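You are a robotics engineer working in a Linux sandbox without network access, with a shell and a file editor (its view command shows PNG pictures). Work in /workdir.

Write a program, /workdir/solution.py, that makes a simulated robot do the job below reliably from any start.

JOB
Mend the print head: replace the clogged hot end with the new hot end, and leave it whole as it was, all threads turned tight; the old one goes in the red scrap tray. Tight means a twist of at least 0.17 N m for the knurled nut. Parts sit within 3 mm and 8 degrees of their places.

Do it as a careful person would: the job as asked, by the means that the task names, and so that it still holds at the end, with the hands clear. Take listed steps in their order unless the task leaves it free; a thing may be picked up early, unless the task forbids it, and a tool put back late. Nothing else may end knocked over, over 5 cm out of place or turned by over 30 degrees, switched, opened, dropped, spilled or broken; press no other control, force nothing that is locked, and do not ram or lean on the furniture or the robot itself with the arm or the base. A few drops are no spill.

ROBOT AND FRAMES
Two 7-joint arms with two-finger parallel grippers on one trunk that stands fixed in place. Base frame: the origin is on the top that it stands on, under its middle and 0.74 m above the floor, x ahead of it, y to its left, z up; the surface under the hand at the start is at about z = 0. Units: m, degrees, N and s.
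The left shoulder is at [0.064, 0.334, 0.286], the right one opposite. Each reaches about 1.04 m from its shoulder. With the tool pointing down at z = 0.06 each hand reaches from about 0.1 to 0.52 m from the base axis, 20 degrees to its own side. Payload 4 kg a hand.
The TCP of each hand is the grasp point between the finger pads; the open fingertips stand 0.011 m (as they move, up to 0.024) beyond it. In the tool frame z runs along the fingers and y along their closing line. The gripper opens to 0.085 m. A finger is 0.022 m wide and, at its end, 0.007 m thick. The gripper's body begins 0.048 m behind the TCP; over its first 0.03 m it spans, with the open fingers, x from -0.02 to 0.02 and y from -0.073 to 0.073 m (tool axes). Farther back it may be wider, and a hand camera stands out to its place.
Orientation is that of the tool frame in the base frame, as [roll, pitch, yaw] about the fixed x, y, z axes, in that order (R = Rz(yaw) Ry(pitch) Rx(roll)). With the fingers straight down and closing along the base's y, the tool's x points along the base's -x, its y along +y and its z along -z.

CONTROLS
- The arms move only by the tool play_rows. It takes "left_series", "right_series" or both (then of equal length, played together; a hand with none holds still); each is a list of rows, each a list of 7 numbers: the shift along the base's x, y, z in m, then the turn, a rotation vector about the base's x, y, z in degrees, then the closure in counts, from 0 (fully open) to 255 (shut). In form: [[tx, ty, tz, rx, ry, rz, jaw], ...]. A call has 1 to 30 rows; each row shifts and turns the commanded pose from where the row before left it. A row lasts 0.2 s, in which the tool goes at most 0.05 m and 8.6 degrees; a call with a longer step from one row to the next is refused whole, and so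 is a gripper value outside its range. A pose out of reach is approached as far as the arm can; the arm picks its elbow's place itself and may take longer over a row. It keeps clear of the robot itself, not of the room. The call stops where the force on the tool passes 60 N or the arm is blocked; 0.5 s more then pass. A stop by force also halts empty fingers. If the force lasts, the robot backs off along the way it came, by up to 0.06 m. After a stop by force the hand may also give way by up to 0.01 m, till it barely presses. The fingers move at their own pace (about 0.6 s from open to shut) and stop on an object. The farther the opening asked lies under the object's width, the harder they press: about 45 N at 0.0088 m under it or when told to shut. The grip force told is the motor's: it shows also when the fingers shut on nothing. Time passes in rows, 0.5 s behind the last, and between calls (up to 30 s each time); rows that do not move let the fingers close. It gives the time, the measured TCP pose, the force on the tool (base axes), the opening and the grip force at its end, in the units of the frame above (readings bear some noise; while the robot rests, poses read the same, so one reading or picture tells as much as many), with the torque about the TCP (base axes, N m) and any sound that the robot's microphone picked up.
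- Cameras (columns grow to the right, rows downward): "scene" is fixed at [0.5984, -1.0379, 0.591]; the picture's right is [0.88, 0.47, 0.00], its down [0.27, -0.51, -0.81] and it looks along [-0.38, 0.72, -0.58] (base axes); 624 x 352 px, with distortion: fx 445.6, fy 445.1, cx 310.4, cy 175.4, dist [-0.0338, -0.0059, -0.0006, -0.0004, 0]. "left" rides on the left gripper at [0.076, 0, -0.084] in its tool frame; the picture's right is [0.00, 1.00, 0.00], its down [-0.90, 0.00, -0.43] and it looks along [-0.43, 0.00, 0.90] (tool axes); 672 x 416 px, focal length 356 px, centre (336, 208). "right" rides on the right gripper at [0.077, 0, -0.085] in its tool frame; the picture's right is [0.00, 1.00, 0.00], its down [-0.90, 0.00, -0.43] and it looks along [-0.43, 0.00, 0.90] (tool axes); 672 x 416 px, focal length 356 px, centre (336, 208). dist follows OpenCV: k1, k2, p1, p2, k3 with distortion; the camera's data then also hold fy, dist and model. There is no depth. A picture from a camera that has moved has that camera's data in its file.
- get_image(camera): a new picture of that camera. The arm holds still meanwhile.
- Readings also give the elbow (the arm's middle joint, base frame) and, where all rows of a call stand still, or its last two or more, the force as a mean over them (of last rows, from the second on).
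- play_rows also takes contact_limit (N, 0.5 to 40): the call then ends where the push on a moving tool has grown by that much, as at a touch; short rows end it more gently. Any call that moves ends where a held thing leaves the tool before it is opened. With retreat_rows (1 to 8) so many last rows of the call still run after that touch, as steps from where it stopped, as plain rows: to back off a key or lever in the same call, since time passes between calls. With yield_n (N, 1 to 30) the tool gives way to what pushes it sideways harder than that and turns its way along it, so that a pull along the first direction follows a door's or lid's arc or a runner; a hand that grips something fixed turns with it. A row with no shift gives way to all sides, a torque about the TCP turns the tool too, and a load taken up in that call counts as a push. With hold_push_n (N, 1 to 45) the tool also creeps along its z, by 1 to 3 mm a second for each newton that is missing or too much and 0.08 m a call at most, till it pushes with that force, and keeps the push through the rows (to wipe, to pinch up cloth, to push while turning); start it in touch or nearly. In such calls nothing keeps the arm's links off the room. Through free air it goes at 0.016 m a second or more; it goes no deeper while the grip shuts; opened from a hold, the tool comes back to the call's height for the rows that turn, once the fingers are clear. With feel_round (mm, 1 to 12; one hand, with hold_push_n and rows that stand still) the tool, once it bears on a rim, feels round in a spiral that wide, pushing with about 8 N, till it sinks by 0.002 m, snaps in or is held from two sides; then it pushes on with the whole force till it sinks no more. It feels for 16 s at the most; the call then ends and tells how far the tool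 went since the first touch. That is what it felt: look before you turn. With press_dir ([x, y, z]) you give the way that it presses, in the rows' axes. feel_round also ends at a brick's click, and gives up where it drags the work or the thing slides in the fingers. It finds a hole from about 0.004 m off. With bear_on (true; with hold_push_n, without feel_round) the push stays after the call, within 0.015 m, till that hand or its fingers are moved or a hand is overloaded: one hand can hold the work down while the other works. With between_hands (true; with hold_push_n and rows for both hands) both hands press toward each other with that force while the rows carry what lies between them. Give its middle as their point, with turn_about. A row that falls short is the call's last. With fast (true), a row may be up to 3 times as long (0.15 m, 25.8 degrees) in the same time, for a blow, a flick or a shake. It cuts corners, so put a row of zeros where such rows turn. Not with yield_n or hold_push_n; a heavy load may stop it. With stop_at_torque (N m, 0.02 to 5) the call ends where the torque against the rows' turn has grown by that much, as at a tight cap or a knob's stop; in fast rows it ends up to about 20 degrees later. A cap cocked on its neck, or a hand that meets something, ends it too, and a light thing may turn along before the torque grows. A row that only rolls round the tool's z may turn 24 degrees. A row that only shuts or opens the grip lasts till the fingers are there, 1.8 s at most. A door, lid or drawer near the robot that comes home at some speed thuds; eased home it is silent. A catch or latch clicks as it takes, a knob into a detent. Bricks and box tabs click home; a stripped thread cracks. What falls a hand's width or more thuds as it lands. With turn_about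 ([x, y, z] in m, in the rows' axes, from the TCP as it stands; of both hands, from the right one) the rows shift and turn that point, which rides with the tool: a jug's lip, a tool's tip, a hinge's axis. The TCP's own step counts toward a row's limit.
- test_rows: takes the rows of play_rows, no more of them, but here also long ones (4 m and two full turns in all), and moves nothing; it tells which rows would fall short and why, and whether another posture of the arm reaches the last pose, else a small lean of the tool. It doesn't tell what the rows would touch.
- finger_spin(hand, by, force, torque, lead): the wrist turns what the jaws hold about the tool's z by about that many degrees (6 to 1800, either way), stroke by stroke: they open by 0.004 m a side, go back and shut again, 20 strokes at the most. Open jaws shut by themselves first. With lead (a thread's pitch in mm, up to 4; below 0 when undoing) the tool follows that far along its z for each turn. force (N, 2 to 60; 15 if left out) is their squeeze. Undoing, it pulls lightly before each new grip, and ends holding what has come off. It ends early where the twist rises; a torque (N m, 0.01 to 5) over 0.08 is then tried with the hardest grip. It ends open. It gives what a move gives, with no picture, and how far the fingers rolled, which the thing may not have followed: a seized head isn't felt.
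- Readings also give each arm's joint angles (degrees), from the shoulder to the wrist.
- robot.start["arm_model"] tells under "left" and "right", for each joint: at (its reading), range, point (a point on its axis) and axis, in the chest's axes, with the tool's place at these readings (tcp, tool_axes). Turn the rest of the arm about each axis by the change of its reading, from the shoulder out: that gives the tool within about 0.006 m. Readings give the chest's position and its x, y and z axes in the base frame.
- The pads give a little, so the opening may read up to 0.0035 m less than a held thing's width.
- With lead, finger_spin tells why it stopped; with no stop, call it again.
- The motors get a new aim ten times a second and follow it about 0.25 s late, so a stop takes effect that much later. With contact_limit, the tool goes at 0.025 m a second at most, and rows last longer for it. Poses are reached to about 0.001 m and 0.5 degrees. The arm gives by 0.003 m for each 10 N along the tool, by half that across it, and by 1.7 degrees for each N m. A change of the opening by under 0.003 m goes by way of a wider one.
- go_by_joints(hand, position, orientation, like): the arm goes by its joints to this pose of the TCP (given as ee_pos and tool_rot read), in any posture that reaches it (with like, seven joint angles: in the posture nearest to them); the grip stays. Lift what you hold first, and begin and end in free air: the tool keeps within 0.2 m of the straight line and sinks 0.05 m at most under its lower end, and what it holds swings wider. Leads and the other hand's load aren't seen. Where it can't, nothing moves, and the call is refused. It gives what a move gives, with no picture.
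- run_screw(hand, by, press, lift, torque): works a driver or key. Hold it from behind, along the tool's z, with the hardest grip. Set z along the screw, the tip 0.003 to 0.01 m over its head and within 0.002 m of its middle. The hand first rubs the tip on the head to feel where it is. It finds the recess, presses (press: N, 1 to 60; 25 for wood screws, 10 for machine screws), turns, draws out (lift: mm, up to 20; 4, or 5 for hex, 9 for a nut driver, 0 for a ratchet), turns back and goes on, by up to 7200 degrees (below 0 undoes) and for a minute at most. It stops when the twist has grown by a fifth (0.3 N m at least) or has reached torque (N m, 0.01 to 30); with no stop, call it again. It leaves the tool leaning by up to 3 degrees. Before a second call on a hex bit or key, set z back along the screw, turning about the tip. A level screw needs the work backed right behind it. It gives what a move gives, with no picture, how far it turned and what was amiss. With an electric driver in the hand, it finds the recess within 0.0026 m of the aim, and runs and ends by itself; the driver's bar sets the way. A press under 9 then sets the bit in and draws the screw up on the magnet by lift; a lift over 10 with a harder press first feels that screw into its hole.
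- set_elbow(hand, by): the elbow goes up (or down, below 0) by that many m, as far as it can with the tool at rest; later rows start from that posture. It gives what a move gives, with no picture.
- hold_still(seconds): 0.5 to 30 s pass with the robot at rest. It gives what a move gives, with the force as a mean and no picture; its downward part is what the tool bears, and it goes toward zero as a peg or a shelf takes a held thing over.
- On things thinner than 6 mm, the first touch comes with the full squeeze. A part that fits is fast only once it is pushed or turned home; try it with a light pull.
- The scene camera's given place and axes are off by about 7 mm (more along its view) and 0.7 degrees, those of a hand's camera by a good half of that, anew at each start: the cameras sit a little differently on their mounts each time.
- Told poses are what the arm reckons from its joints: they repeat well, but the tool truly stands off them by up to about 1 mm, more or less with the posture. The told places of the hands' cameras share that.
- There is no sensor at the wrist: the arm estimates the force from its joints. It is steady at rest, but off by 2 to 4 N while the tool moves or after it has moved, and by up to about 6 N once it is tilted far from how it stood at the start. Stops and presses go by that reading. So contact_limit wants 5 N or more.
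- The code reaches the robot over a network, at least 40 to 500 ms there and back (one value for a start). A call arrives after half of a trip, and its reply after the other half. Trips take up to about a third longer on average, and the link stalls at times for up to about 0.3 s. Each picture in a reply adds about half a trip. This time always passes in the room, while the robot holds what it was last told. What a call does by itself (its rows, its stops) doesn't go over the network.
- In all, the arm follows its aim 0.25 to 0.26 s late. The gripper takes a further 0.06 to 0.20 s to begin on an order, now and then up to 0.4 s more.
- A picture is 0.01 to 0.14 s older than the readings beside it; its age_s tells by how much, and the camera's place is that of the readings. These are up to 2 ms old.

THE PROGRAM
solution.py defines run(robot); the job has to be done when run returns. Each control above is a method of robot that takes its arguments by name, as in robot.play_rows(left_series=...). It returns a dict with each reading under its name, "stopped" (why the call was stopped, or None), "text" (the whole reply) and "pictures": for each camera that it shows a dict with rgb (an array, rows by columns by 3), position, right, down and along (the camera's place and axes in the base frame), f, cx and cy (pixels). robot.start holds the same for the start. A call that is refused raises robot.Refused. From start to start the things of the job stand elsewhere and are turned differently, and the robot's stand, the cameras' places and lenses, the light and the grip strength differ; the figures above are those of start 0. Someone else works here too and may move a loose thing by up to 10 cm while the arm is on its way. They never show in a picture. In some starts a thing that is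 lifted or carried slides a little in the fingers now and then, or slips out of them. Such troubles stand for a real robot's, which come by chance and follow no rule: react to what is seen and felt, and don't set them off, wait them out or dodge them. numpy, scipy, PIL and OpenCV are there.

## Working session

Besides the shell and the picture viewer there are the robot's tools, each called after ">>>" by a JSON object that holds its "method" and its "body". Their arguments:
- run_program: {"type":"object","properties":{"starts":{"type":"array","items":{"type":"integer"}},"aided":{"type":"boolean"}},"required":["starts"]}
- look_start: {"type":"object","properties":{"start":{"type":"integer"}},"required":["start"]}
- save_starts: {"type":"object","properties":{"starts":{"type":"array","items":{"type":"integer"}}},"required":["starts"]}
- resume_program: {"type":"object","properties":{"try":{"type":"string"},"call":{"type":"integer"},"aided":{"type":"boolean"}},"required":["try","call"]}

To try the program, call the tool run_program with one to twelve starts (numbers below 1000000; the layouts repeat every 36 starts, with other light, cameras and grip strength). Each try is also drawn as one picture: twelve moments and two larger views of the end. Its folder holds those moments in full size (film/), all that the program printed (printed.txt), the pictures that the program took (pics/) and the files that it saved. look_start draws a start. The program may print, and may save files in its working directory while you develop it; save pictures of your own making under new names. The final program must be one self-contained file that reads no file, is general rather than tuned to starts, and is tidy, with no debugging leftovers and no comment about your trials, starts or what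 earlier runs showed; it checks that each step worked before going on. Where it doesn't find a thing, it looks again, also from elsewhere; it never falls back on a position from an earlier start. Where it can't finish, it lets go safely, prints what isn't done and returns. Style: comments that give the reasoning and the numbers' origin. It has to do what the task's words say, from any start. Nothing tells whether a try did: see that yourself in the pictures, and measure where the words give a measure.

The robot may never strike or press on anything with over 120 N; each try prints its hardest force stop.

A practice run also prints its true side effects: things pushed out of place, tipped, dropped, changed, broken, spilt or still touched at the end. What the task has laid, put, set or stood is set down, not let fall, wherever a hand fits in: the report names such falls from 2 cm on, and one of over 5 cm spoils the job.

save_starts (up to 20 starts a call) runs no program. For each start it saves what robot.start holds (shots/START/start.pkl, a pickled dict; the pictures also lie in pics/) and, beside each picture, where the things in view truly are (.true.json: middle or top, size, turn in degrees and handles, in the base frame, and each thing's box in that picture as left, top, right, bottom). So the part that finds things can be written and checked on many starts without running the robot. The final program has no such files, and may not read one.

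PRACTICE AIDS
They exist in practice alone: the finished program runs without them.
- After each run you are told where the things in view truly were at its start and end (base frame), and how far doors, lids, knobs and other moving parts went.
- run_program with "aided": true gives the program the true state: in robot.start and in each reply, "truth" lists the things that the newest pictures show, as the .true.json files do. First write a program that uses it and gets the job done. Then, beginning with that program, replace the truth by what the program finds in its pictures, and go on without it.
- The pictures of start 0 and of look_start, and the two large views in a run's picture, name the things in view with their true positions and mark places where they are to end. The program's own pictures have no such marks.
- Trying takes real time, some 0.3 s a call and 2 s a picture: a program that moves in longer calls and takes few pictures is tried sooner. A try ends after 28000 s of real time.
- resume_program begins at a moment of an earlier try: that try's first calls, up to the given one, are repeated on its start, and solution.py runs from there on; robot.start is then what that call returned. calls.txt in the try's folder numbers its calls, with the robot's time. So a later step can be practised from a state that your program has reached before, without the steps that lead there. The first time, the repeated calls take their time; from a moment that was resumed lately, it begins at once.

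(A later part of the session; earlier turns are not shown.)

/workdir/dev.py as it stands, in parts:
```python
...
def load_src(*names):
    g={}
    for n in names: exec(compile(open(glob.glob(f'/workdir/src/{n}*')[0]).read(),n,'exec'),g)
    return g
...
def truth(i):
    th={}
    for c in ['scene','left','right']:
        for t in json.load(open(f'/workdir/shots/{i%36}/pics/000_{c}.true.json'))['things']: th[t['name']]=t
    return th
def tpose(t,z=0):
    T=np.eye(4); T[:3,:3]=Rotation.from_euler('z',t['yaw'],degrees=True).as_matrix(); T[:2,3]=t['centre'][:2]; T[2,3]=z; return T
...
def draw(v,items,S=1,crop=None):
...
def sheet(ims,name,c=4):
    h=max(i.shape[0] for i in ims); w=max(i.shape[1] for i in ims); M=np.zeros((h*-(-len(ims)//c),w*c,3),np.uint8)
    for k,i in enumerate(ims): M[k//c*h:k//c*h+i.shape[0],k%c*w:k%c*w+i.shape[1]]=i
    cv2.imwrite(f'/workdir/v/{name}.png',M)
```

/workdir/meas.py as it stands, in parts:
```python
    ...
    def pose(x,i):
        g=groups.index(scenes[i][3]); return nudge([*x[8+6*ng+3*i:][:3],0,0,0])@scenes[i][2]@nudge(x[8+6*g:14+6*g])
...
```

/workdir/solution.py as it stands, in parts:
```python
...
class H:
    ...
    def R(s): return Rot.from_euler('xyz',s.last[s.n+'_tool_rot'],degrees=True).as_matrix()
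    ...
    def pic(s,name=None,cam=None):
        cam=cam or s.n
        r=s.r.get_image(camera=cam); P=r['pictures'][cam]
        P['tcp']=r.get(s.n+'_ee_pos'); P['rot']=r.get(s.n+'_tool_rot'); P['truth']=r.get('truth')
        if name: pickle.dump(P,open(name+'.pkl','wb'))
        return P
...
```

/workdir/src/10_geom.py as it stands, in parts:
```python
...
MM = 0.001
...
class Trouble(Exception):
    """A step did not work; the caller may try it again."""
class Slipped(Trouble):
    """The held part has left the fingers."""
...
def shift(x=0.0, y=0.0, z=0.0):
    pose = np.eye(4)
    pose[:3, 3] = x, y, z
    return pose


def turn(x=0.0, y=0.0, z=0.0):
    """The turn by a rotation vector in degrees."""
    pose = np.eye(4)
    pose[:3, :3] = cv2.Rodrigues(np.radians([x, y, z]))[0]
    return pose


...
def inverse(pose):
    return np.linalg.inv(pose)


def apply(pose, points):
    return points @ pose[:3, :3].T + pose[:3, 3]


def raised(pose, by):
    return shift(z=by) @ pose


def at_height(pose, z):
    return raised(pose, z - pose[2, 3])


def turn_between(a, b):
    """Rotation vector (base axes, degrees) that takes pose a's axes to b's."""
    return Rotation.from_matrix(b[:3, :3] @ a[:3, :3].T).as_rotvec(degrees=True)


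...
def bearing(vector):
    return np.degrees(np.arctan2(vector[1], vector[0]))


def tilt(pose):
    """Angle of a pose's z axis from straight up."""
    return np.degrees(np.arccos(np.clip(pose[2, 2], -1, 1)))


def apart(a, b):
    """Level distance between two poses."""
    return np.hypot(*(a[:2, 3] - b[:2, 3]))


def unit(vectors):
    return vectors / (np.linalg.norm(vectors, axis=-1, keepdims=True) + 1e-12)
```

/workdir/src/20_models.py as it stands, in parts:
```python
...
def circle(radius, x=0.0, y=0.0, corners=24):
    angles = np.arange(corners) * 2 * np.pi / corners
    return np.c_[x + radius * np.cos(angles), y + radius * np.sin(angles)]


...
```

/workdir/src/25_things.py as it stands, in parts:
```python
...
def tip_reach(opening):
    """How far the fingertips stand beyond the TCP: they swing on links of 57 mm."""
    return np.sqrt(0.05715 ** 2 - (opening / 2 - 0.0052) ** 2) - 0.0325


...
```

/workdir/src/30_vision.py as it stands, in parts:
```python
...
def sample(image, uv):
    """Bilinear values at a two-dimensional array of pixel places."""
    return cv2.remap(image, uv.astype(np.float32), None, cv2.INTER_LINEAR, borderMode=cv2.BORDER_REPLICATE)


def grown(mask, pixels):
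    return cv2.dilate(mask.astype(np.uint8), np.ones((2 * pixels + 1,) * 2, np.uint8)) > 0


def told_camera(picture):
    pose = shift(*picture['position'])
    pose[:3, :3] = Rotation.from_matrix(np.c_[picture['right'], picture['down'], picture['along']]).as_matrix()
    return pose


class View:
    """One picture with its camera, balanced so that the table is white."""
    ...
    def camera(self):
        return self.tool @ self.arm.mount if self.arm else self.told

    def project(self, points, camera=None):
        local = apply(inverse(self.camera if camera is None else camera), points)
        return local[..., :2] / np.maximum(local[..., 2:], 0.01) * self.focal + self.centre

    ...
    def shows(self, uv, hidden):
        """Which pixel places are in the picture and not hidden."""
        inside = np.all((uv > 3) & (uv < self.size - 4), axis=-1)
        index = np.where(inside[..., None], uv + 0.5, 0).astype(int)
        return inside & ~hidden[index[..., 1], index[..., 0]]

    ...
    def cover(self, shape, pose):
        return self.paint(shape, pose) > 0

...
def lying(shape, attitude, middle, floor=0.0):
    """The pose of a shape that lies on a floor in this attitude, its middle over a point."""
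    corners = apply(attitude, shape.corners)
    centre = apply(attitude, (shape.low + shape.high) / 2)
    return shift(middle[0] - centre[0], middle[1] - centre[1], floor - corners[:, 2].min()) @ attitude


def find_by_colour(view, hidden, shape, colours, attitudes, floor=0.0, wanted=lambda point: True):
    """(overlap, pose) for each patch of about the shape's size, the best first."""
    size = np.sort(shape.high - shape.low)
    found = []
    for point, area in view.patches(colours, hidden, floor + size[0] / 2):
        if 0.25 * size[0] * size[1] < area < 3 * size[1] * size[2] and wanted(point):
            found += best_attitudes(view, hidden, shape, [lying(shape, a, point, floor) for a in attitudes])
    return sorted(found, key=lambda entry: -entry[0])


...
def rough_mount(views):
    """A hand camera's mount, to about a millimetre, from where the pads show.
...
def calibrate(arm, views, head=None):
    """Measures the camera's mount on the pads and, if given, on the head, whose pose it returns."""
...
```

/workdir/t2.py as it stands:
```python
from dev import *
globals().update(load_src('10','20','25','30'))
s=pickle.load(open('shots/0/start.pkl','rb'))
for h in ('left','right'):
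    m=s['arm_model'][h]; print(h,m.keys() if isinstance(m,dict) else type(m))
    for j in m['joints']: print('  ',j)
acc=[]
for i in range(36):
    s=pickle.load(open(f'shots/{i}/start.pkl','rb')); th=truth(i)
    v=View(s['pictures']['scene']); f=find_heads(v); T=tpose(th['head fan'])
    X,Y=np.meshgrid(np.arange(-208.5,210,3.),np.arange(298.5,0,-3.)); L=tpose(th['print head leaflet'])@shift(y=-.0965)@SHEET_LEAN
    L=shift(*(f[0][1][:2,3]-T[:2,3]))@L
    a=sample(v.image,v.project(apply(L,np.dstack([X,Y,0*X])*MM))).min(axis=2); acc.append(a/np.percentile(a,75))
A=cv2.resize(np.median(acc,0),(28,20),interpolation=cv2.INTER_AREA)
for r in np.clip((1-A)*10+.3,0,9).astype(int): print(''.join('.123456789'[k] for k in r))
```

View /workdir/v/m1.png

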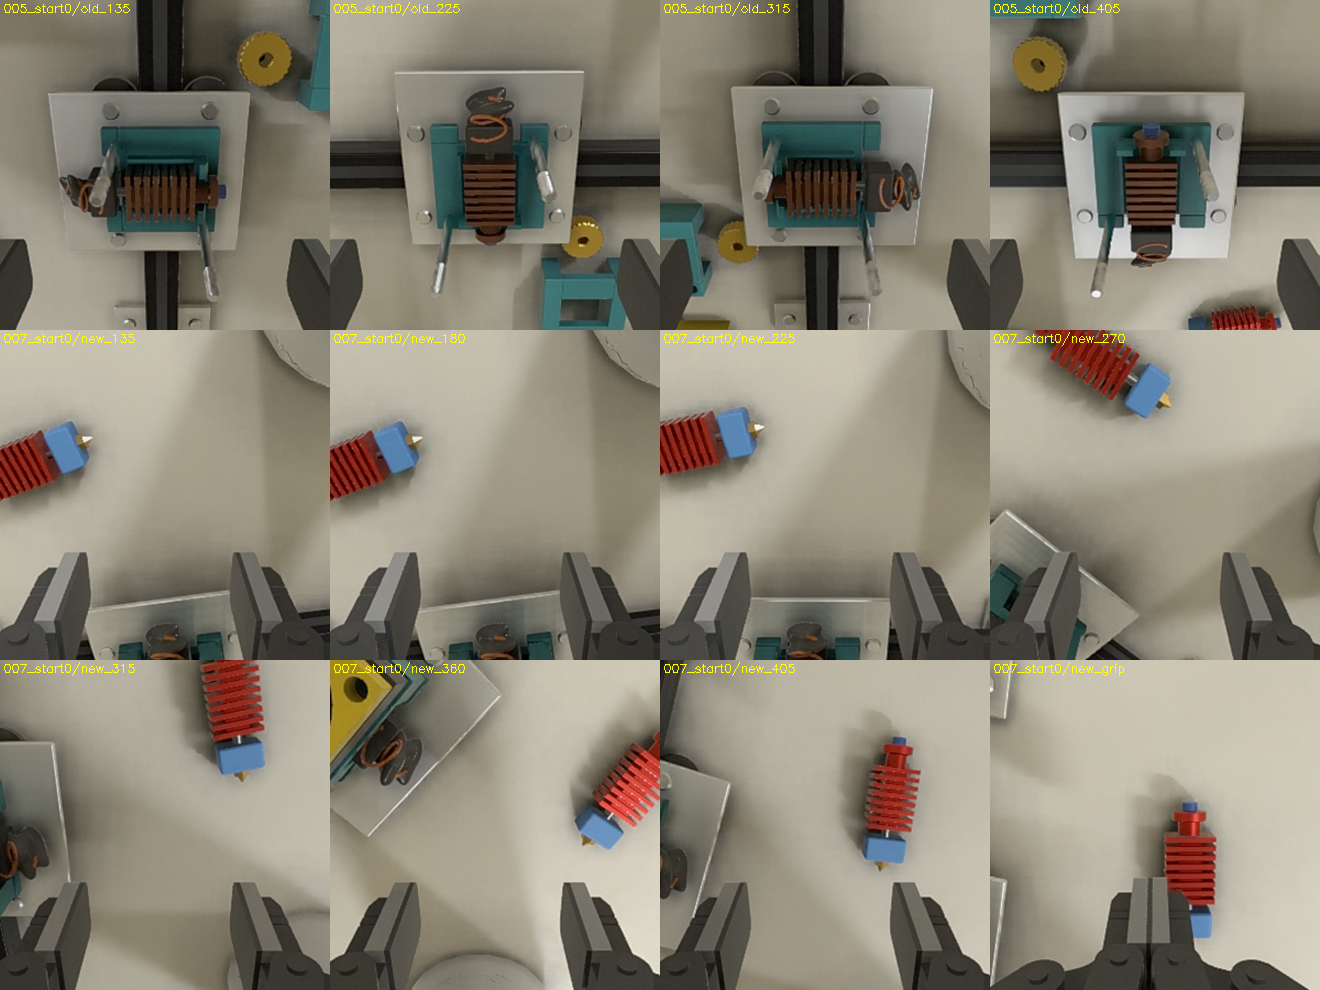

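```bash
cd /workdir; sed -i "s/    for j in m\['joints'\]: print('  ',j)/    print(m)/" t2.py; python3 t2.py
```

```text
left dict_keys(['at', 'range', 'point', 'axis', 'slides', 'tcp', 'tool_axes'])
{'at': [41.51, 50.72, -0.08, 29.76, 0.09, 99.41, 138.58], 'range': [[-175.0, 175.0], [-126.0, 126.0], [-175.0, 175.0], [2.0, 145.0], [-175.0, 175.0], [-117.0, 117.0], [-175.0, 175.0]], 'point': [[0.06, 0.33, -0.1283], [0.0636, 0.334, 0.0], [0.1897, 0.2309, 0.1332], [0.3075, 0.1182, 0.2664], [0.4571, -0.0229, 0.3009], [0.5351, -0.0924, 0.3184], [0.5353, -0.0927, 0.1509]], 'axis': [[0.0, 0.0, -1.0], [0.6627, 0.7489, 0.0], [0.5797, -0.513, 0.6331], [0.6634, 0.7483, -0.0011], [0.7381, -0.6541, 0.1654], [0.6632, 0.7484, 0.0005], [0.0018, -0.0009, -1.0]], 'slides': [False, False, False, False, False, False, False], 'tcp': [0.5356, -0.0928, 0.0089], 'tool_axes': [[-1.0, 0.0021, -0.0018], [0.0021, 1.0, -0.0009], [0.0018, -0.0009, -1.0]]}
right dict_keys(['at', 'range', 'point', 'axis', 'slides', 'tcp', 'tool_axes'])
{'at': [1.12, 6.14, 34.61, 86.79, -3.43, 88.15, -146.47], 'range': [[-175.0, 175.0], [-126.0, 126.0], [-175.0, 175.0], [2.0, 145.0], [-175.0, 175.0], [-117.0, 117.0], [-175.0, 175.0]], 'point': [[0.06, -0.33, -0.1283], [0.0601, -0.3354, 0.0], [0.0827, -0.3413, 0.2092], [0.1088, -0.3356, 0.418], [0.2861, -0.4451, 0.4109], [0.3745, -0.5033, 0.4075], [0.3745, -0.5033, 0.24]], 'axis': [[0.0, 0.0, 1.0], [-0.0195, 0.9998, 0.0], [-0.107, -0.0021, -0.9943], [0.5486, 0.8338, -0.0608], [-0.8339, 0.551, 0.0322], [0.5513, 0.8343, -0.001], [0.0006, 0.0008, 1.0]], 'slides': [False, False, False, False, False, False, False], 'tcp': [0.3744, -0.5034, 0.098], 'tool_axes': [[-1.0, -0.0012, 0.0006], [-0.0012, 1.0, -0.0008], [-0.0006, -0.0008, -1.0]]}
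1233321233331.........111111
121111.121111221...112112222
12.....12..13541..1444112353
.1.....1....111.....11111222
.1..............12.....12111
124451....451...5661..155521
...13421.3641..15661..267511
.....123435421323541..145311
.......223443232444214455521
.........1124511122432345331
12...1121..1341...1112223331
12...2431..155.......111111.
............................
...............1252.........
..1662...1.23.25673..2134211
..2661..14.11...235424356442
..1442...3441....112111221.1
124553.114552...11111111...1
24555314455531111111211111.1
2222222223332222333333332222
```

```bash
cd /workdir; cat > src/35_survey.py <<'E'
# How dark the leaflet's print is, in tenths, in cells of 15 mm.
LEAFLET_PRINT = np.float32([['.123456789'.index(cell) for cell in row] for row in '''
    1233321233331.........111111 121111.121111221...112112222
    12.....12..13541..1444112353 .1.....1....111.....11111222
    .1..............12.....12111 124451....451...5661..155521
    ...13421.3641..15661..267511 .....123435421323541..145311
    .......223443232444214455521 .........1124511122432345331
    12...1121..1341...1112223331 12...2431..155.......111111.
    ............................ ...............1252.........
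    ..1662...1.23.25673..2134211 ..2661..14.11...235424356442
    ..1442...3441....112111221.1 124553.114552...11111111...1
    24555314455531111111211111.1 2222222223332222333333332222'''.split()])


def print_likeness(view, poses, cell):
    """For each pose of the leaflet, its print's correlation with the view, times the share seen."""
    x, y = np.meshgrid(np.arange(-210, 210, cell) + cell / 2, np.arange(300, 0, -cell) - cell / 2)
    printed = cv2.resize(LEAFLET_PRINT, x.shape[::-1], interpolation=cv2.INTER_AREA).ravel()
    points = apply(poses @ SHEET_LEAN, np.c_[x.ravel(), y.ravel(), np.zeros(x.size)] * MM)
    distance = np.linalg.norm(points.mean(axis=(0, 1)) - view.camera[:3, 3])
    blurred = cv2.GaussianBlur(view.image.min(axis=2), (0, 0), 0.3 * cell * MM * view.focal[0] / distance)
    uv = view.project(points)
    shown = view.shows(uv, view.fingers)
    seen, printed = (unit(shown * (dark - np.sum(dark * shown, 1, keepdims=True) / (shown.sum(1)[:, None] + 1e-6)))
                     for dark in (-sample(blurred, uv), printed))
    return (seen * printed).sum(axis=1) * shown.mean(axis=1)


def find_leaflet(views, near):
    """(likeness, pose) of the leaflet within 0.4 m of a point: a coarse search, then fine ones."""
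    def best_round(pose, offsets, yaws, cell):
        poses = pose @ np.array([shift(x, y) for x in offsets for y in offsets])
        for yaw in yaws:
            likeness = sum(print_likeness(view, poses @ turn(z=yaw), cell) for view in views)
            yield likeness.max(), poses[likeness.argmax()] @ turn(z=yaw)

    coarse = best_first(best_round(shift(*near[:2]), np.linspace(-0.4, 0.4, 41), range(0, 360, 10), 30))
    return best_first(entry for _, pose in coarse[:4]
                      for entry in best_round(pose, np.linspace(-0.02, 0.02, 9), range(-8, 9, 2), 15))[0]


def bare_table(views, near):
    """Places 15 mm apart round a point, and how far bare table was seen to extend from each.

    The table is pale and smooth; the floor beyond its edge is pale too, but speckled.
    """
    steps = np.arange(-0.36, 0.36, 0.003)
    x, y = np.meshgrid(near[0] + steps, near[1] + steps)
    bare, seen = np.zeros((2, *x.shape))
    for view in views:
        grey = view.image.mean(axis=2)
        rough = cv2.blur(np.abs(cv2.GaussianBlur(grey, (0, 0), 0.8) - cv2.GaussianBlur(grey, (0, 0), 2.5)), (9, 9))
        plain = (view.colours == PALE) & (rough < max(0.012, 3 * np.percentile(rough, 25)))
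        uv = view.project(np.dstack([x, y, 0 * x]))
        shown = view.shows(uv, view.fingers)
        bare += shown * sample(plain.astype(np.float32), uv)
        seen += shown
    room = ndimage.distance_transform_edt(np.pad(bare > 0.3 * seen, 1))[1:-1, 1:-1] * 0.003
    return np.dstack([x, y])[::5, ::5].reshape(-1, 2), room[::5, ::5].ravel()


E
python3 - <<'E'
import re
p='/workdir/src/10_geom.py'; s=open(p).read()
s=s.replace('''def apply(pose, points):
    return points @ pose[:3, :3].T + pose[:3, 3]
''','''def apply(pose, points):
    """Points moved by a pose, or by each of a stack of poses."""
    if pose.ndim > 2:
        return points @ pose[..., :3, :3].swapaxes(-1, -2) + pose[..., None, :3, 3]
    return points @ pose[:3, :3].T + pose[:3, 3]
''')
s+='''def best_first(entries):
    return sorted(entries, key=lambda entry: -entry[0])


'''
open(p,'w').write(s)
p='/workdir/src/30_vision.py'; s=open(p).read()
s=s.replace("sorted(found, key=lambda entry: -entry[0])","best_first(found)")
open(p,'w').write(s)
E
tail -c 300 src/10_geom.py
cat > t3.py <<'E'
from dev import *; import time
globals().update(load_src('10','20','25','30','35'))
ims=[]
for i in (0,3):
    s,P=pickle.load(open(f'runs/008_start{i}/all.pkl','rb')); th=truth(i)
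    print([(p['hand'],p['tag']) for p in P])
    arm=SimpleNamespace(); V=[]
    for p in P[5:8]:
        T=np.eye(4); T[:3,:3]=p['R']; T[:3,3]=p['tcp']; arm.pose=T; arm.opening=p['w']; arm.mount=inverse(T)@told_camera(p); V.append(View(p,arm))
    arm.mount=rough_mount(V); calibrate(arm,V)
    H=tpose(th['head fan']); L=tpose(th['print head leaflet'])@shift(y=-.0965)
    for vs in (V,V+[View(s['pictures']['scene'])]):
        t0=time.time(); a,T=find_leaflet(vs,H[:3,3]); print(a,(inverse(L)@T)[:2,3].round(3),bearing((inverse(L)@T)[:,0]),time.time()-t0)
    pl,room=bare_table(V,H[:3,3])
    for v in V:
        im=draw(v,[(SHEET,T@SHEET_LEAN)])
        for u in v.project(np.c_[pl,0*room][room>.04]): cv2.circle(im,tuple(int(x) for x in u),2,(255,0,0),-1)
        ims.append(cv2.resize(im,None,fx=.66,fy=.66,interpolation=cv2.INTER_AREA))
sheet(ims,'m1',3)
E
python3 t3.py
```

```text
1, 1)))


def apart(a, b):
    """Level distance between two poses."""
    return np.hypot(*(a[:2, 3] - b[:2, 3]))


def unit(vectors):
    return vectors / (np.linalg.norm(vectors, axis=-1, keepdims=True) + 1e-12)


def best_first(entries):
    return sorted(entries, key=lambda entry: -entry[0])


[('left', ''), ('right', ''), ('right', ''), ('right', ''), ('right', ''), ('left', ''), ('left', ''), ('left', ''), ('left', 405), ('left', 360), ('left', 315), ('left', 270), ('left', 225), ('left', 180), ('left', 135), ('left', 180), ('left', 225), ('left', '')]
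1.0509274207383095 [-0.002 -0.005] -1.611987584215955e-14 4.794107437133789
1.9353391178113155 [-0.001  0.001] -2.4313053106477973e-14 6.003265142440796
[('left', ''), ('right', ''), ('right', ''), ('right', ''), ('right', ''), ('left', ''), ('left', ''), ('left', ''), ('left', 405), ('left', 360), ('left', 315), ('left', 270), ('left', 225), ('left', 180), ('left', 135), ('left', 180), ('left', 225), ('left', '')]
1.3010234344891907 [-0.005 -0.001] -0.9999999999999954 4.741271495819092
2.076805790755545 [-0.001 -0.   ] -1.0000000000000018 6.050093173980713
```

View /workdir/v/m1.png

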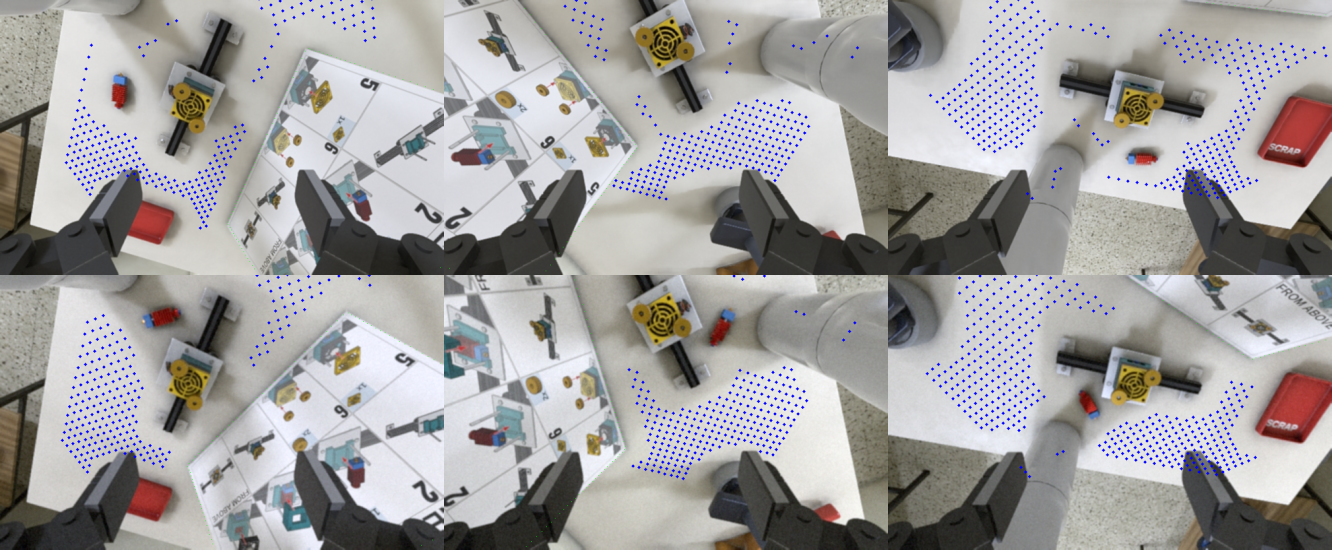

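```bash
cd /workdir; grep -n -i -B1 -A1 "rolled" runs/004_start0/printed.txt | cut -c1-420 | head -24; grep -n spin runs/004_start0/calls.txt | cut -c1-200
```

```text
80-spin left t 148.1 [0.2335, -0.2791, 0.1108] [-179.5, 0.5, 109.8] F [0.3, -2.6, 0.8] T [0.36, 0.0, -0.06] w 0.0355 0.0 q [87.2, 55.8, 32.5, 59.0, -28.4, 71.7, -167.9] stop None
81:    TXT ['fingers rolled: -920.0', 'strokes: 6']
82-spin left t 217.1 [0.2331, -0.2788, 0.1126] [179.4, 1.0, 99.8] F [-0.5, -1.8, -1.0] T [0.35, -0.01, -0.01] w 0.0355 0.1 q [85.7, 54.3, 27.0, 59.7, -22.8, 69.5, -161.0] stop None
83:    TXT ['fingers rolled: -710.0', 'strokes: 5']
84-spin left t 268.1 [0.2326, -0.2788, 0.1197] [179.1, 0.9, 99.3] F [0.3, -1.0, -0.8] T [0.07, 0.1, -0.17] w 0.024 45.2 q [85.4, 53.8, 25.9, 59.2, -21.3, 70.2, -161.5] stop it has come off its thread and is still held
85:    TXT ['fingers rolled: -540.0', 'strokes: 4', 'stopped: it has come off its thread and is still held']
53:53 148.1 s finger_spin
55:55 217.1 s finger_spin
57:57 268.1 s finger_spin
```

```bash
cd /workdir; cat > src/40_arm.py <<'E'
# ---------------------------------------------------------------------------
# An arm with its hand and camera
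# ---------------------------------------------------------------------------

UPPER_ARM, FOREARM, WRIST_TO_TCP = 0.4208, 0.3143, 0.3095    # from robot.start['arm_model']
WIDE_OPEN = 0.085
HIGH = 0.34    # the leaflet, the tallest thing on the table, ends at 0.265


def downward(heading, lean=0.0):
    """Fingers down with the camera toward a heading, then leant about the closing line."""
    return turn(z=heading) @ turn(x=180) @ turn(y=lean)


def line(start, end, count):
    """Even steps from one pose to another, both included."""
    rotation = turn_between(start, end)
    return [shift(*(start + share * (end - start))[:3, 3]) @ turn(*share * rotation) @ shift(*-start[:3, 3]) @ start
            for share in np.linspace(0, 1, count + 1)]


def paced(path, start, end, step):
    """A path cut into rows of at most this step, and 8 of the 8.6 degrees allowed."""
    fine = path(start, end, 12)
    rows = max(max(np.linalg.norm((b - a)[:3, 3]) / step, np.linalg.norm(turn_between(a, b)) / 8)
               for a, b in zip(fine, fine[1:]))
    return path(start, end, int(12 * rows) + 1)


class Arm:
    def __init__(self, robot, name):
        self.robot, self.name = robot, name
        points = robot.start['arm_model'][name]['point']
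        self.shoulder = np.r_[points[0][:2], points[1][2]] + robot.start['chest position']
        self.jaw = 0.0
        self.part = self.hold = None    # what it holds, and that part's pose in the tool's frame
        self.read(robot.start)
        self.mount = inverse(self.pose) @ told_camera(robot.start['pictures'][name])
        self.rest_azimuth, self.resting = self.posture(self.pose)[0], False

    def read(self, reply):
        self.pose = shift(*reply[f'{self.name}_ee_pos'])
        self.pose[:3, :3] = Rotation.from_euler('xyz', reply[f'{self.name}_tool_rot'], degrees=True).as_matrix()
        self.opening = reply[f'{self.name}_grip_width']
        self.force = np.array(reply[f'{self.name}_force'])
        self.torque = np.array(reply[f'{self.name}_wrist_torque'])
        self.stopped = reply['stopped'] or ''
        if self.part and ('left the tool' in self.stopped or self.opening < 0.6 * self.part.width):
            raise Slipped(f'the {self.part.name} slipped out of the {self.name} hand')

    def rows(self, path):
        """The argument of play_rows or test_rows for a path that begins where the hand is."""
        return {f'{self.name}_series': [np.r_[(b - a)[:3, 3], turn_between(a, b), self.jaw].tolist()
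                                        for a, b in zip(path, path[1:])]}

    def play(self, path, **limits):
        """Follows a path and tells whether one of the given limits ended it."""
        self.resting = False
        for first in range(0, len(path) - 1, 30):
            self.read(self.robot.play_rows(**self.rows(path[first:first + 31]), **limits))
            if self.stopped and not limits:
                raise Trouble(f'the {self.name} arm was stopped: {self.stopped}')
            if self.stopped:
                return True
        return False

    def move(self, goal, step=0.02, **limits):
        return self.play(paced(line, self.pose, goal, step), **limits)

    def wait(self):
        """Right after a move the reading may still be 0.8 mm from where the hand comes to rest."""
        self.read(self.robot.hold_still(seconds=0.5))

    def settle(self, goal):
        """Takes out what is left of a move's error; the joints stick below about 0.3 mm."""
        for _ in range(3):
            self.wait()
            if apart(self.pose, goal) < 0.25 * MM and np.linalg.norm(turn_between(self.pose, goal)) < 0.3:
                return
            self.move(goal)
        self.wait()

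    def set_jaw(self, opening):
        """Sets the opening for the rows that follow."""
        self.jaw = float(np.clip(255 * (1 - opening / WIDE_OPEN), 0, 255))

    def open_to(self, opening):
        self.set_jaw(opening)
        self.play([self.pose] * 3)

    def picture(self):
        self.wait()
        return View(self.robot.get_image(camera=self.name)['pictures'][self.name], self)

    def posture(self, tool):
        """A pose as the arm has it: the wrist's azimuth and radius round the shoulder, the
        TCP's height, the hand's lean (two numbers) and its twist, which joint 7 takes up."""
        wrist = (tool @ shift(z=-WRIST_TO_TCP))[:3, 3] - self.shoulder
        local = turn(z=-bearing(wrist)) @ tool @ turn(x=180)
        lean = unit(np.cross(UP, local[:3, 2])) * tilt(local)
        twist = bearing((turn(*-lean) @ local)[:, 0])
        return np.r_[bearing(wrist), np.hypot(*wrist[:2]), tool[2, 3], lean[:2], twist]

    def pose_of(self, azimuth, radius, z, lean_x=0.0, lean_y=0.0, twist=0.0):
        wrist = shift(*self.shoulder) @ turn(z=azimuth) @ shift(x=radius)
        return at_height(wrist @ turn(lean_x, lean_y) @ downward(twist) @ shift(z=WRIST_TO_TCP), z)

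    def swing(self, start, end, count):
        """A path round the shoulder: it stays in reach and never winds the wrist past its end."""
        return [self.pose_of(*p) for p in np.linspace(self.posture(start), self.posture(end), count + 1)]

    def strain(self, tools):
        """For a stack of poses, how near the arm is to a limit: 0 at ease, 1 at the limit."""
        wrist = tools[:, :3, 3] - WRIST_TO_TCP * tools[:, :3, 2] - self.shoulder
        span, along = np.linalg.norm(wrist, axis=1), unit(wrist)
        ahead = ((UPPER_ARM ** 2 - FOREARM ** 2) / span + span)[:, None] / 2
        elbow = ahead * along + np.sqrt(np.maximum(UPPER_ARM ** 2 - ahead ** 2, 0)) * unit(UP - along * along[:, 2:])
        forearm, outward = (np.einsum('ni,nij->jn', unit(v), tools[:, :3, :3])
                            for v in (wrist - elbow, wrist * [1, 1, 0]))
        bend = np.degrees(np.arccos(forearm[2]))
        # The joints end at spans of 0.245 and 0.735 m, a bend of 117 and a twist of 175 degrees.
        # With hardly any bend the wrist is singular and has to spin to follow the hand.
        measures = ((span, 0.33, 0.27), (span, 0.66, 0.72), (bend, 95, 113), (bend, 25, 8),
                    (abs(bearing(forearm)), 100, 155), (abs(bearing(outward)), 100, 155))
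        return np.max([(value - easy) / (limit - easy) for value, easy, limit in measures], axis=0).clip(0)


E
cat > src/45_room.py <<'E'
# ---------------------------------------------------------------------------
# Parts, the ways to hold them, and what the hands must keep clear of
# ---------------------------------------------------------------------------

LEANS = range(-40, 51, 10)    # the two ends are a quarter turn apart, which rights a fallen part
UPRIGHT, UPSIDE_DOWN = np.eye(4), turn(y=180)
ON_EDGE = [turn(x=90), turn(x=-90), turn(y=90), turn(y=-90)]
PAD = np.array([[x, 0, -back] for x in range(-10, 11, 2) for back in range(0, 37, 2) if abs(x) - back < 9]) * MM


class Part:
    """A loose part. closings are the turns of the hand, about the part's z, at which the
    pads lie on two of its faces; the fingertips stay tip_gap mm above its underside."""

    def __init__(self, name, shape, colours, closings, tip_gap):
        self.name, self.shape, self.colours = name, shape, colours
        self.closings, self.tip_gap = closings, tip_gap * MM
        self.width, self.height = 2 * shape.high[0], shape.high[2]
        self.radius = np.linalg.norm(shape.corners[:, :2], axis=1).max()
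        self.opening = self.width + 0.012
        self.middle = UP * self.height / 2
        self.points = np.array(list(itertools.product(*np.linspace(shape.low, shape.high, 4).T)))
        self.pose = self.seat = None

    def grips(self, pose, leans=LEANS):
        """The tool's poses, in the part's frame, that take it from above as it lies."""
        level = min([UPRIGHT, UPSIDE_DOWN] + ON_EDGE, key=lambda attitude: tilt(pose @ attitude.T))
        middle, heights = apply(level, self.middle), apply(level, self.shape.corners)[:, 2]
        grips = []
        for closing, lean in itertools.product(self.closings, leans):
            across = (level @ turn(z=closing))[:3, 0]
            if abs(across[2]) < 0.01:
                tool = downward(bearing(across) + 90, lean)
                pad = apply(tool, PAD + UP * tip_reach(self.width))
                rise = max(heights.min() + self.tip_gap, middle[2] - 0.012) - pad[:, 2].min()
                # The patch of the pad that meets the part is centred on it.
                touch = pad[pad[:, 2] + rise < heights.max()].mean(axis=0)
                grips.append(level.T @ shift(*(middle - touch)[:2], rise) @ tool)
        return np.array(grips).reshape(-1, 4, 4)


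def hand_balls(opening):
    """Rows of (x, y, z, radius) that fill the hand, in the tool's frame."""
    tip, gap = tip_reach(opening) / MM, opening / 2 / MM
    finger = np.array([*itertools.product((-7.5, 0, 7.5), [gap + 3.5], tip - np.array([4, 13, 23, 33]), [3.5]),
                       *itertools.product((-3, 3), [gap + 9], tip - np.array([16, 26, 36]), [5.5]),
                       *itertools.product((-5, 5), (gap + 10, gap + 23), [tip - 51], [10]),
                       *itertools.product((-7, 7), (22, 40, 56), [-72], [14])])
    body = [(0, 0, -68, 20), (0, 0, -115, 44), (-60, 0, -105, 30)] + [(0, 0, -z, 50) for z in (160, 210, 260, 310)]
    cameras = [(77, 0, -92, 28), (65, -25, -165, 28), (65, 25, -165, 28)]
    return np.vstack([finger, finger * [1, -1, 1, 1], body, cameras]) * MM


def block(pose, half_x, half_y, top, margin=0.0):
    """An obstacle in mm that reaches down into the table, with a margin all round."""
    high = np.array([half_x, half_y, top]) * MM
    return inverse(pose), np.r_[-high[:2], -1], high, margin * MM


def distances(blocks, points):
    """From each block to each of the points."""
    for into, low, high, margin in blocks:
        local = apply(into, points)
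        yield np.linalg.norm(local - local.clip(low, high), axis=-1) - margin


def clearances(blocks, tools, balls):
    """For each block and pose of the tool, the gap that the balls leave."""
    return np.array([(gaps - balls[:, 3]).min(axis=-1) for gaps in distances(blocks, apply(tools, balls[:, :3]))])


class Room:
    """What is known of the things on the table."""

    def __init__(self, arms):
        self.nuts = [Part(f'{which} nut', NUT, [YELLOW], range(0, 360, 30), 2.5) for which in ('first', 'second')]
        self.guard = Part('fan guard', GUARD, [YELLOW], range(0, 360, 90), 2)
        self.fan = Part('fan', FAN, [DARK], range(0, 360, 90), 3)
        self.clamp = Part('clamp', CLAMP, [TEAL], (0, 180), 4)
        self.old = Part('clogged hot end', OLD_HOT_END, [BROWN], (0, 180), 5)
        self.new = Part('new hot end', NEW_HOT_END, [RED, BLUE], (0, 180), 5)
        self.parts = self.nuts + [self.guard, self.fan, self.clamp, self.old, self.new]
        self.head = self.leaflet = self.tray = self.places = self.place_room = None
        # The trunk's post and the arms' columns, as wide as the robot itself keeps clear of them.
        self.posts = [block(shift(*xy), 0, 0, 300, 60) for xy in [(0, 0)] + [arm.shoulder[:2] for arm in arms]]

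    def others(self, part):
        return [other for other in self.parts if other is not part and other.pose is not None]

    def blocks(self, without=None):
        """The things on the table as obstacles."""
        blocks = [(inverse(part.pose), part.shape.low, part.shape.high, 0) for part in self.others(without)]
        if self.head is not None:
            blocks += [block(self.head, 130, 10, 23, 1), block(self.head, 42, 50, 34),
                       block(self.head, 26, 26, CLAMP_Z)]
            blocks += [block(self.head @ shift(x=x * MM), 13, 33, 8) for x in (-116, 116)]    # the rail's feet
            blocks += [block(self.head @ shift(x * MM, y * MM), 2, 2, STUD_TIP_Z) for x, y in STUDS]
        if self.leaflet is not None:
            blocks.append(block(self.leaflet @ SHEET_LEAN @ shift(y=0.149), 210, 149, 0, 12))
        if self.tray is not None:
            blocks.append(block(self.tray, 50, 65, 4))
            blocks += [block(self.tray @ shift(x=x * MM), 2, 65, 22, 2) for x in (-48, 48)]
            blocks += [block(self.tray @ shift(y=y * MM), 50, 2, 22, 2) for y in (-63, 63)]
        return blocks

    def effort(self, arm, tools, opening, without=None):
        """How awkward each of an array of poses is for an arm; infinite where it is impossible."""
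        stack, balls = tools.reshape(-1, 4, 4), hand_balls(opening)
        strain = arm.strain(stack)
        effort = np.where(strain < 1, 2 * strain ** 2 + np.arccos(np.clip(-stack[:, 2, 2], -1, 1)), np.inf)
        blocks = self.blocks(without) + self.posts + [block(np.eye(4), 2000, 2000, 0)]
        for some in np.array_split(np.flatnonzero(strain < 1), len(stack) // 1000 + 1):
            gaps = clearances(blocks, stack[some], balls)
            effort[some] += np.where(gaps > 1 * MM, (1 - gaps / 0.02).clip(0) ** 2, np.inf).sum(axis=0)
        return effort.reshape(tools.shape[:-2])

    def spots(self, part, attitude=UPRIGHT):
        """Poses on bare table with room round the part for the open fingers."""
        points = np.c_[self.places, np.zeros(len(self.places))]
        room = np.min(list(distances(self.blocks(part) + self.posts, points)), axis=0)
        free = (self.place_room > part.radius + 0.008) & (room > part.radius + 0.022)
        turns = np.array([lying(part.shape, turn(z=yaw) @ attitude, (0, 0)) for yaw in range(0, 360, 30)])
        return np.array([shift(*place) @ turns for place in self.places[free]]).reshape(-1, 4, 4)

    def things(self, without=None):
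        """(shape, pose) of what may hide a part or be mistaken for it."""
        things = [(part.shape, part.pose) for part in self.others(without)]
        things += [(CARRIAGE, self.head), (TRAY, self.tray)]
        if self.leaflet is not None:
            things.append((SHEET, self.leaflet @ SHEET_LEAN))
        return [(shape, pose) for shape, pose in things if pose is not None and shape is not without]

    def hidden(self, view, without=None):
        """The pixels that show the fingers or other known things."""
        return view.fingers | grown(np.any([view.cover(*thing) for thing in self.things(without)], axis=0), 2)


E
cat > x1.py <<'E'
import pickle
def rep(arm,tag):
    print(tag,(arm.pose[:3,3]*1000).round(1),'hd %.1f tilt %.1f'%(bearing(arm.pose[:,0]),180-tilt(arm.pose)),'w',arm.opening,'F',arm.force,'T',arm.torque,arm.stopped[:60])
class Spy:
    def __init__(s,r): s.r=r; s.start=r.start; s.Refused=r.Refused; s.truth=None
    def __getattr__(s,n):
        def f(**k):
            o=getattr(s.r,n)(**k); s.last=o
            if n=='get_image': s.truth=o.get('truth'); s.pic=o['pictures'][k['camera']]
            else:
                ex=[x for x in o['text'].split('\n') if not x.startswith(('left_','right_','chest','time'))]
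                if ex: print('    TXT',n,ex,o.get('time'))
            return o
        return f
def run(robot):
    robot=Spy(robot); L=Arm(robot,'left'); R=Arm(robot,'right'); P=[]
    th={t['name']:t for t in robot.start['truth']}
    def tp(t): return shift(*t['centre'][:2])@turn(z=t['yaw'])
    def pic(tag):
        v=L.picture(); P.append(dict(robot.pic,tool=L.pose,w=L.opening,tag=tag,mount=L.mount,truth=robot.truth)); pickle.dump((head,P),open('all.pkl','wb')); return v
    def tr(n): print('   TRUE',[((apply(inverse(head),np.array(t['centre']))*1000).round(1).tolist(),t['yaw'],t['tilt']) for t in robot.truth if t['name']==n])
    head=tp(th['head fan'])
    R.move(at_height(R.pose,HIGH)); path=paced(R.swing,R.pose,R.pose_of(-80,.37,HIGH),.04)
    o=robot.test_rows(**R.rows(path)); print({k:v for k,v in o.items()})
    o=robot.test_rows(**L.rows(line(L.pose,shift(.3,-.55,.1)@downward(-60),3))); print({k:v for k,v in o.items()})
    R.play(path); L.move(at_height(L.pose,HIGH))
    def go(T,step=.03): L.play(paced(L.swing,L.pose,T,step))
    az=bearing(head[:3,3]-L.shoulder); V=[]
    for tw in (135,45,-45,-135):
        go(L.pose_of(az,.58,HIGH,twist=-tw)); V.append(pic('survey'))
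    L.mount=rough_mount(V); calibrate(L,V); V=[]
    for tw in (120,0,-120):
        go(shift(*head[:2,3],.15)@downward(az+tw)); V.append(pic('close'))
    head=calibrate(L,V,head); head=calibrate(L,V,head); print(head[:3,3],bearing(head[:,0]))
    room=Room([L,R]); spots=[(0.10,-0.17),(0.14,-0.11),(0.13,-0.03),(0.20,-0.09),(0.21,-0.01),(0.06,-0.11)]
    def hop(T,z=.135): L.move(at_height(L.pose,z),.01); go(at_height(T,z),.02); L.settle(at_height(T,z))
    def setdown(part,xy,dz):
        T=at_height(L.pose,dz); T[:2,3]=xy; hop(T); L.move(raised(T,.005)); L.move(raised(T,-.002),.001,contact_limit=6); rep(L,'down'); L.part=None; L.open_to(part.opening); part.at=T
    zs=[NUT_Z,NUT_Z,GUARD_Z,FAN_Z,CLAMP_Z,HOT_END_Z]
    for k,part in enumerate(room.parts[:6]):
        dz=part.tip_gap+tip_reach(part.width)
        T=head@shift(*(np.array(STUDS[k])*MM if k<2 else (0,0)),zs[k]*MM+dz)@downward(-90)
        if k<2: T=shift(*T[:3,3])@downward(az-45)
        L.open_to(part.opening); hop(T,.15); pic(part.name+' above'); L.move(raised(T,.02),.004,contact_limit=8); L.move(T,.002,contact_limit=8); rep(L,'at '+part.name); pic(part.name+' open')
        if k<2:
            for _ in range(5):
                L.read(robot.finger_spin(hand='left',by=-1800,force=30,lead=-.8)); rep(L,'spin')
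                if L.stopped: break
            L.set_jaw(0)
        else: L.open_to(0); rep(L,'shut')
        L.part=part; pic(part.name+' held'); L.move(raised(L.pose,.02),.003,contact_limit=12); rep(L,'lifted'); L.move(at_height(L.pose,.135),.006); pic(part.name+' lifted')
        setdown(part,spots[k],dz)
    hop(head@downward(-90),.12); pic('empty'); hop(head@downward(0),.12); pic('empty')
    pickle.dump((head,L.mount,[p.at for p in room.parts[:6]],tp(th['hot end'])),open('state.pkl','wb')); L.wait()
E
cat src/*.py x1.py > solution.py; python3 -c "import solution"
```

```text
(no output)
```

>>> {"method": "run_program", "body": {"starts": [24], "aided": true}}

```text
start 24: the program ran to its end; ended at 764 s after 263 calls; force stops 0; side effects: ph clamp is still touched; picture: runs/009_start24/film.png
truly, at the start (base frame, m): hot end middle [0.359, -0.247, 0.008], turned 57.0 degrees; hot end clamp middle [0.262, -0.279, 0.047], turned -45.0 degrees; head fan middle [0.262, -0.279, 0.065], turned -45.0 degrees; fan guard middle [0.262, -0.279, 0.077], turned -45.0 degrees; knurled nut middle [0.29, -0.279, 0.089], turned -45.0 degrees; knurled nut middle [0.233, -0.279, 0.089], turned -45.0 degrees; clogged hot end middle [0.256, -0.284, 0.044], turned -45.0 degrees; red scrap tray top [0.495, -0.512, 0.004], turned -45.0 degrees; scrap tray middle [0.495, -0.512, 0.011], turned -45.0 degrees; print head leaflet middle [0.525, -0.158, 0.133], turned -53.0 degrees
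truly, at the end (base frame, m): hot end middle [0.359, -0.247, 0.008], turned 57.0 degrees; hot end clamp middle [0.14, -0.199, 0.107], turned -45.0 degrees; head fan middle [0.2, -0.09, 0.008], turned -45.0 degrees; fan guard middle [0.13, -0.03, 0.005], turned -45.0 degrees; knurled nut middle [0.14, -0.11, 0.007], turned -10.0 degrees; knurled nut middle [0.008, -0.311, 0.007], turned 8.0 degrees; clogged hot end middle [0.256, -0.284, 0.044], turned -45.0 degrees; red scrap tray top [0.495, -0.512, 0.004], turned -45.0 degrees; print head leaflet middle [0.525, -0.158, 0.133], turned -53.0 degrees
 0.0 degrees)', "left joints allow a turn about the tool's z of: [150.0, -260.0]"] 732.2
    TXT play_rows ["left joints allow a turn about the tool's z of: [190.0, -230.0]"] 736.0
    TXT play_rows ["left joints allow a turn about the tool's z of: [190.0, -220.0]"] 738.8
down [  60.7 -109.8   27.8] hd -135.3 tilt 0.4 w 0.0519 F [ 0.9 -1.7 -1. ] T [ 0.27  0.05 -0.11] 
    TXT play_rows ["left joints allow a turn about the tool's z of: [190.0, -220.0]"] 739.7
    TXT play_rows ["left joints allow a turn about the tool's z of: [190.0, -250.0]"] 743.0
    TXT play_rows ['left hand out of reach, approached as far as the arm can: row 8 (row 8: the arm would meet the other arm; short by 0.017 m and 0.0 degrees)', "left joints allow a turn about the tool's z of: [160.0, 0.0]"] 745.2
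    TXT play_rows ['left hand out of reach, approached as far as the arm can: row 1 (row 1: the arm would meet the other arm; short by 0.018 m and 0.0 degrees)', "left joints allow a turn about the tool's z of: [160.0, 0.0]"] 747.1
    TXT play_rows ['left hand out of reach, approached as far as the arm can: row 1 (row 1: the arm would meet the other arm; short by 0.018 m and 0.0 degrees)', "left joints allow a turn about the tool's z of: [160.0, 0.0]"] 748.9
    TXT play_rows ['left hand out of reach, approached as far as the arm can: row 1 (row 1: the arm would meet the other arm; short by 0.018 m and 0.0 degrees)', "left joints allow a turn about the tool's z of: [160.0, 0.0]"] 750.7
    TXT play_rows ["left joints allow a turn about the tool's z of: [160.0, 0.0]"] 753.8
    TXT play_rows ['left hand out of reach, approached as far as the arm can: row 1 (row 1: the arm would meet the other arm; short by 0.012 m and 8.0 degrees)', "left joints allow a turn about the tool's z of: [160.0, 0.0]"] 754.6
    TXT play_rows ['left hand out of reach, approached as far as the arm can: row 1 (row 1: the arm would meet the other arm; short by 0.012 m and 8.0 degrees)', "left joints allow a turn about the tool's z of: [160.0, 0.0]"] 756.4
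    TXT play_rows ['left hand out of reach, approached as far as the arm can: row 1 (row 1: the arm would meet the other arm; short by 0.012 m and 8.0 degrees)', "left joints allow a turn about the tool's z of: [160.0, 0.0]"] 758.3
    TXT play_rows ['left hand out of reach, approached as far as the arm can: row 1 (row 1: the arm would meet the other arm; short by 0.012 m and 8.0 degrees)', "left joints allow a turn about the tool's z of: [160.0, 0.0]"] 760.1
```

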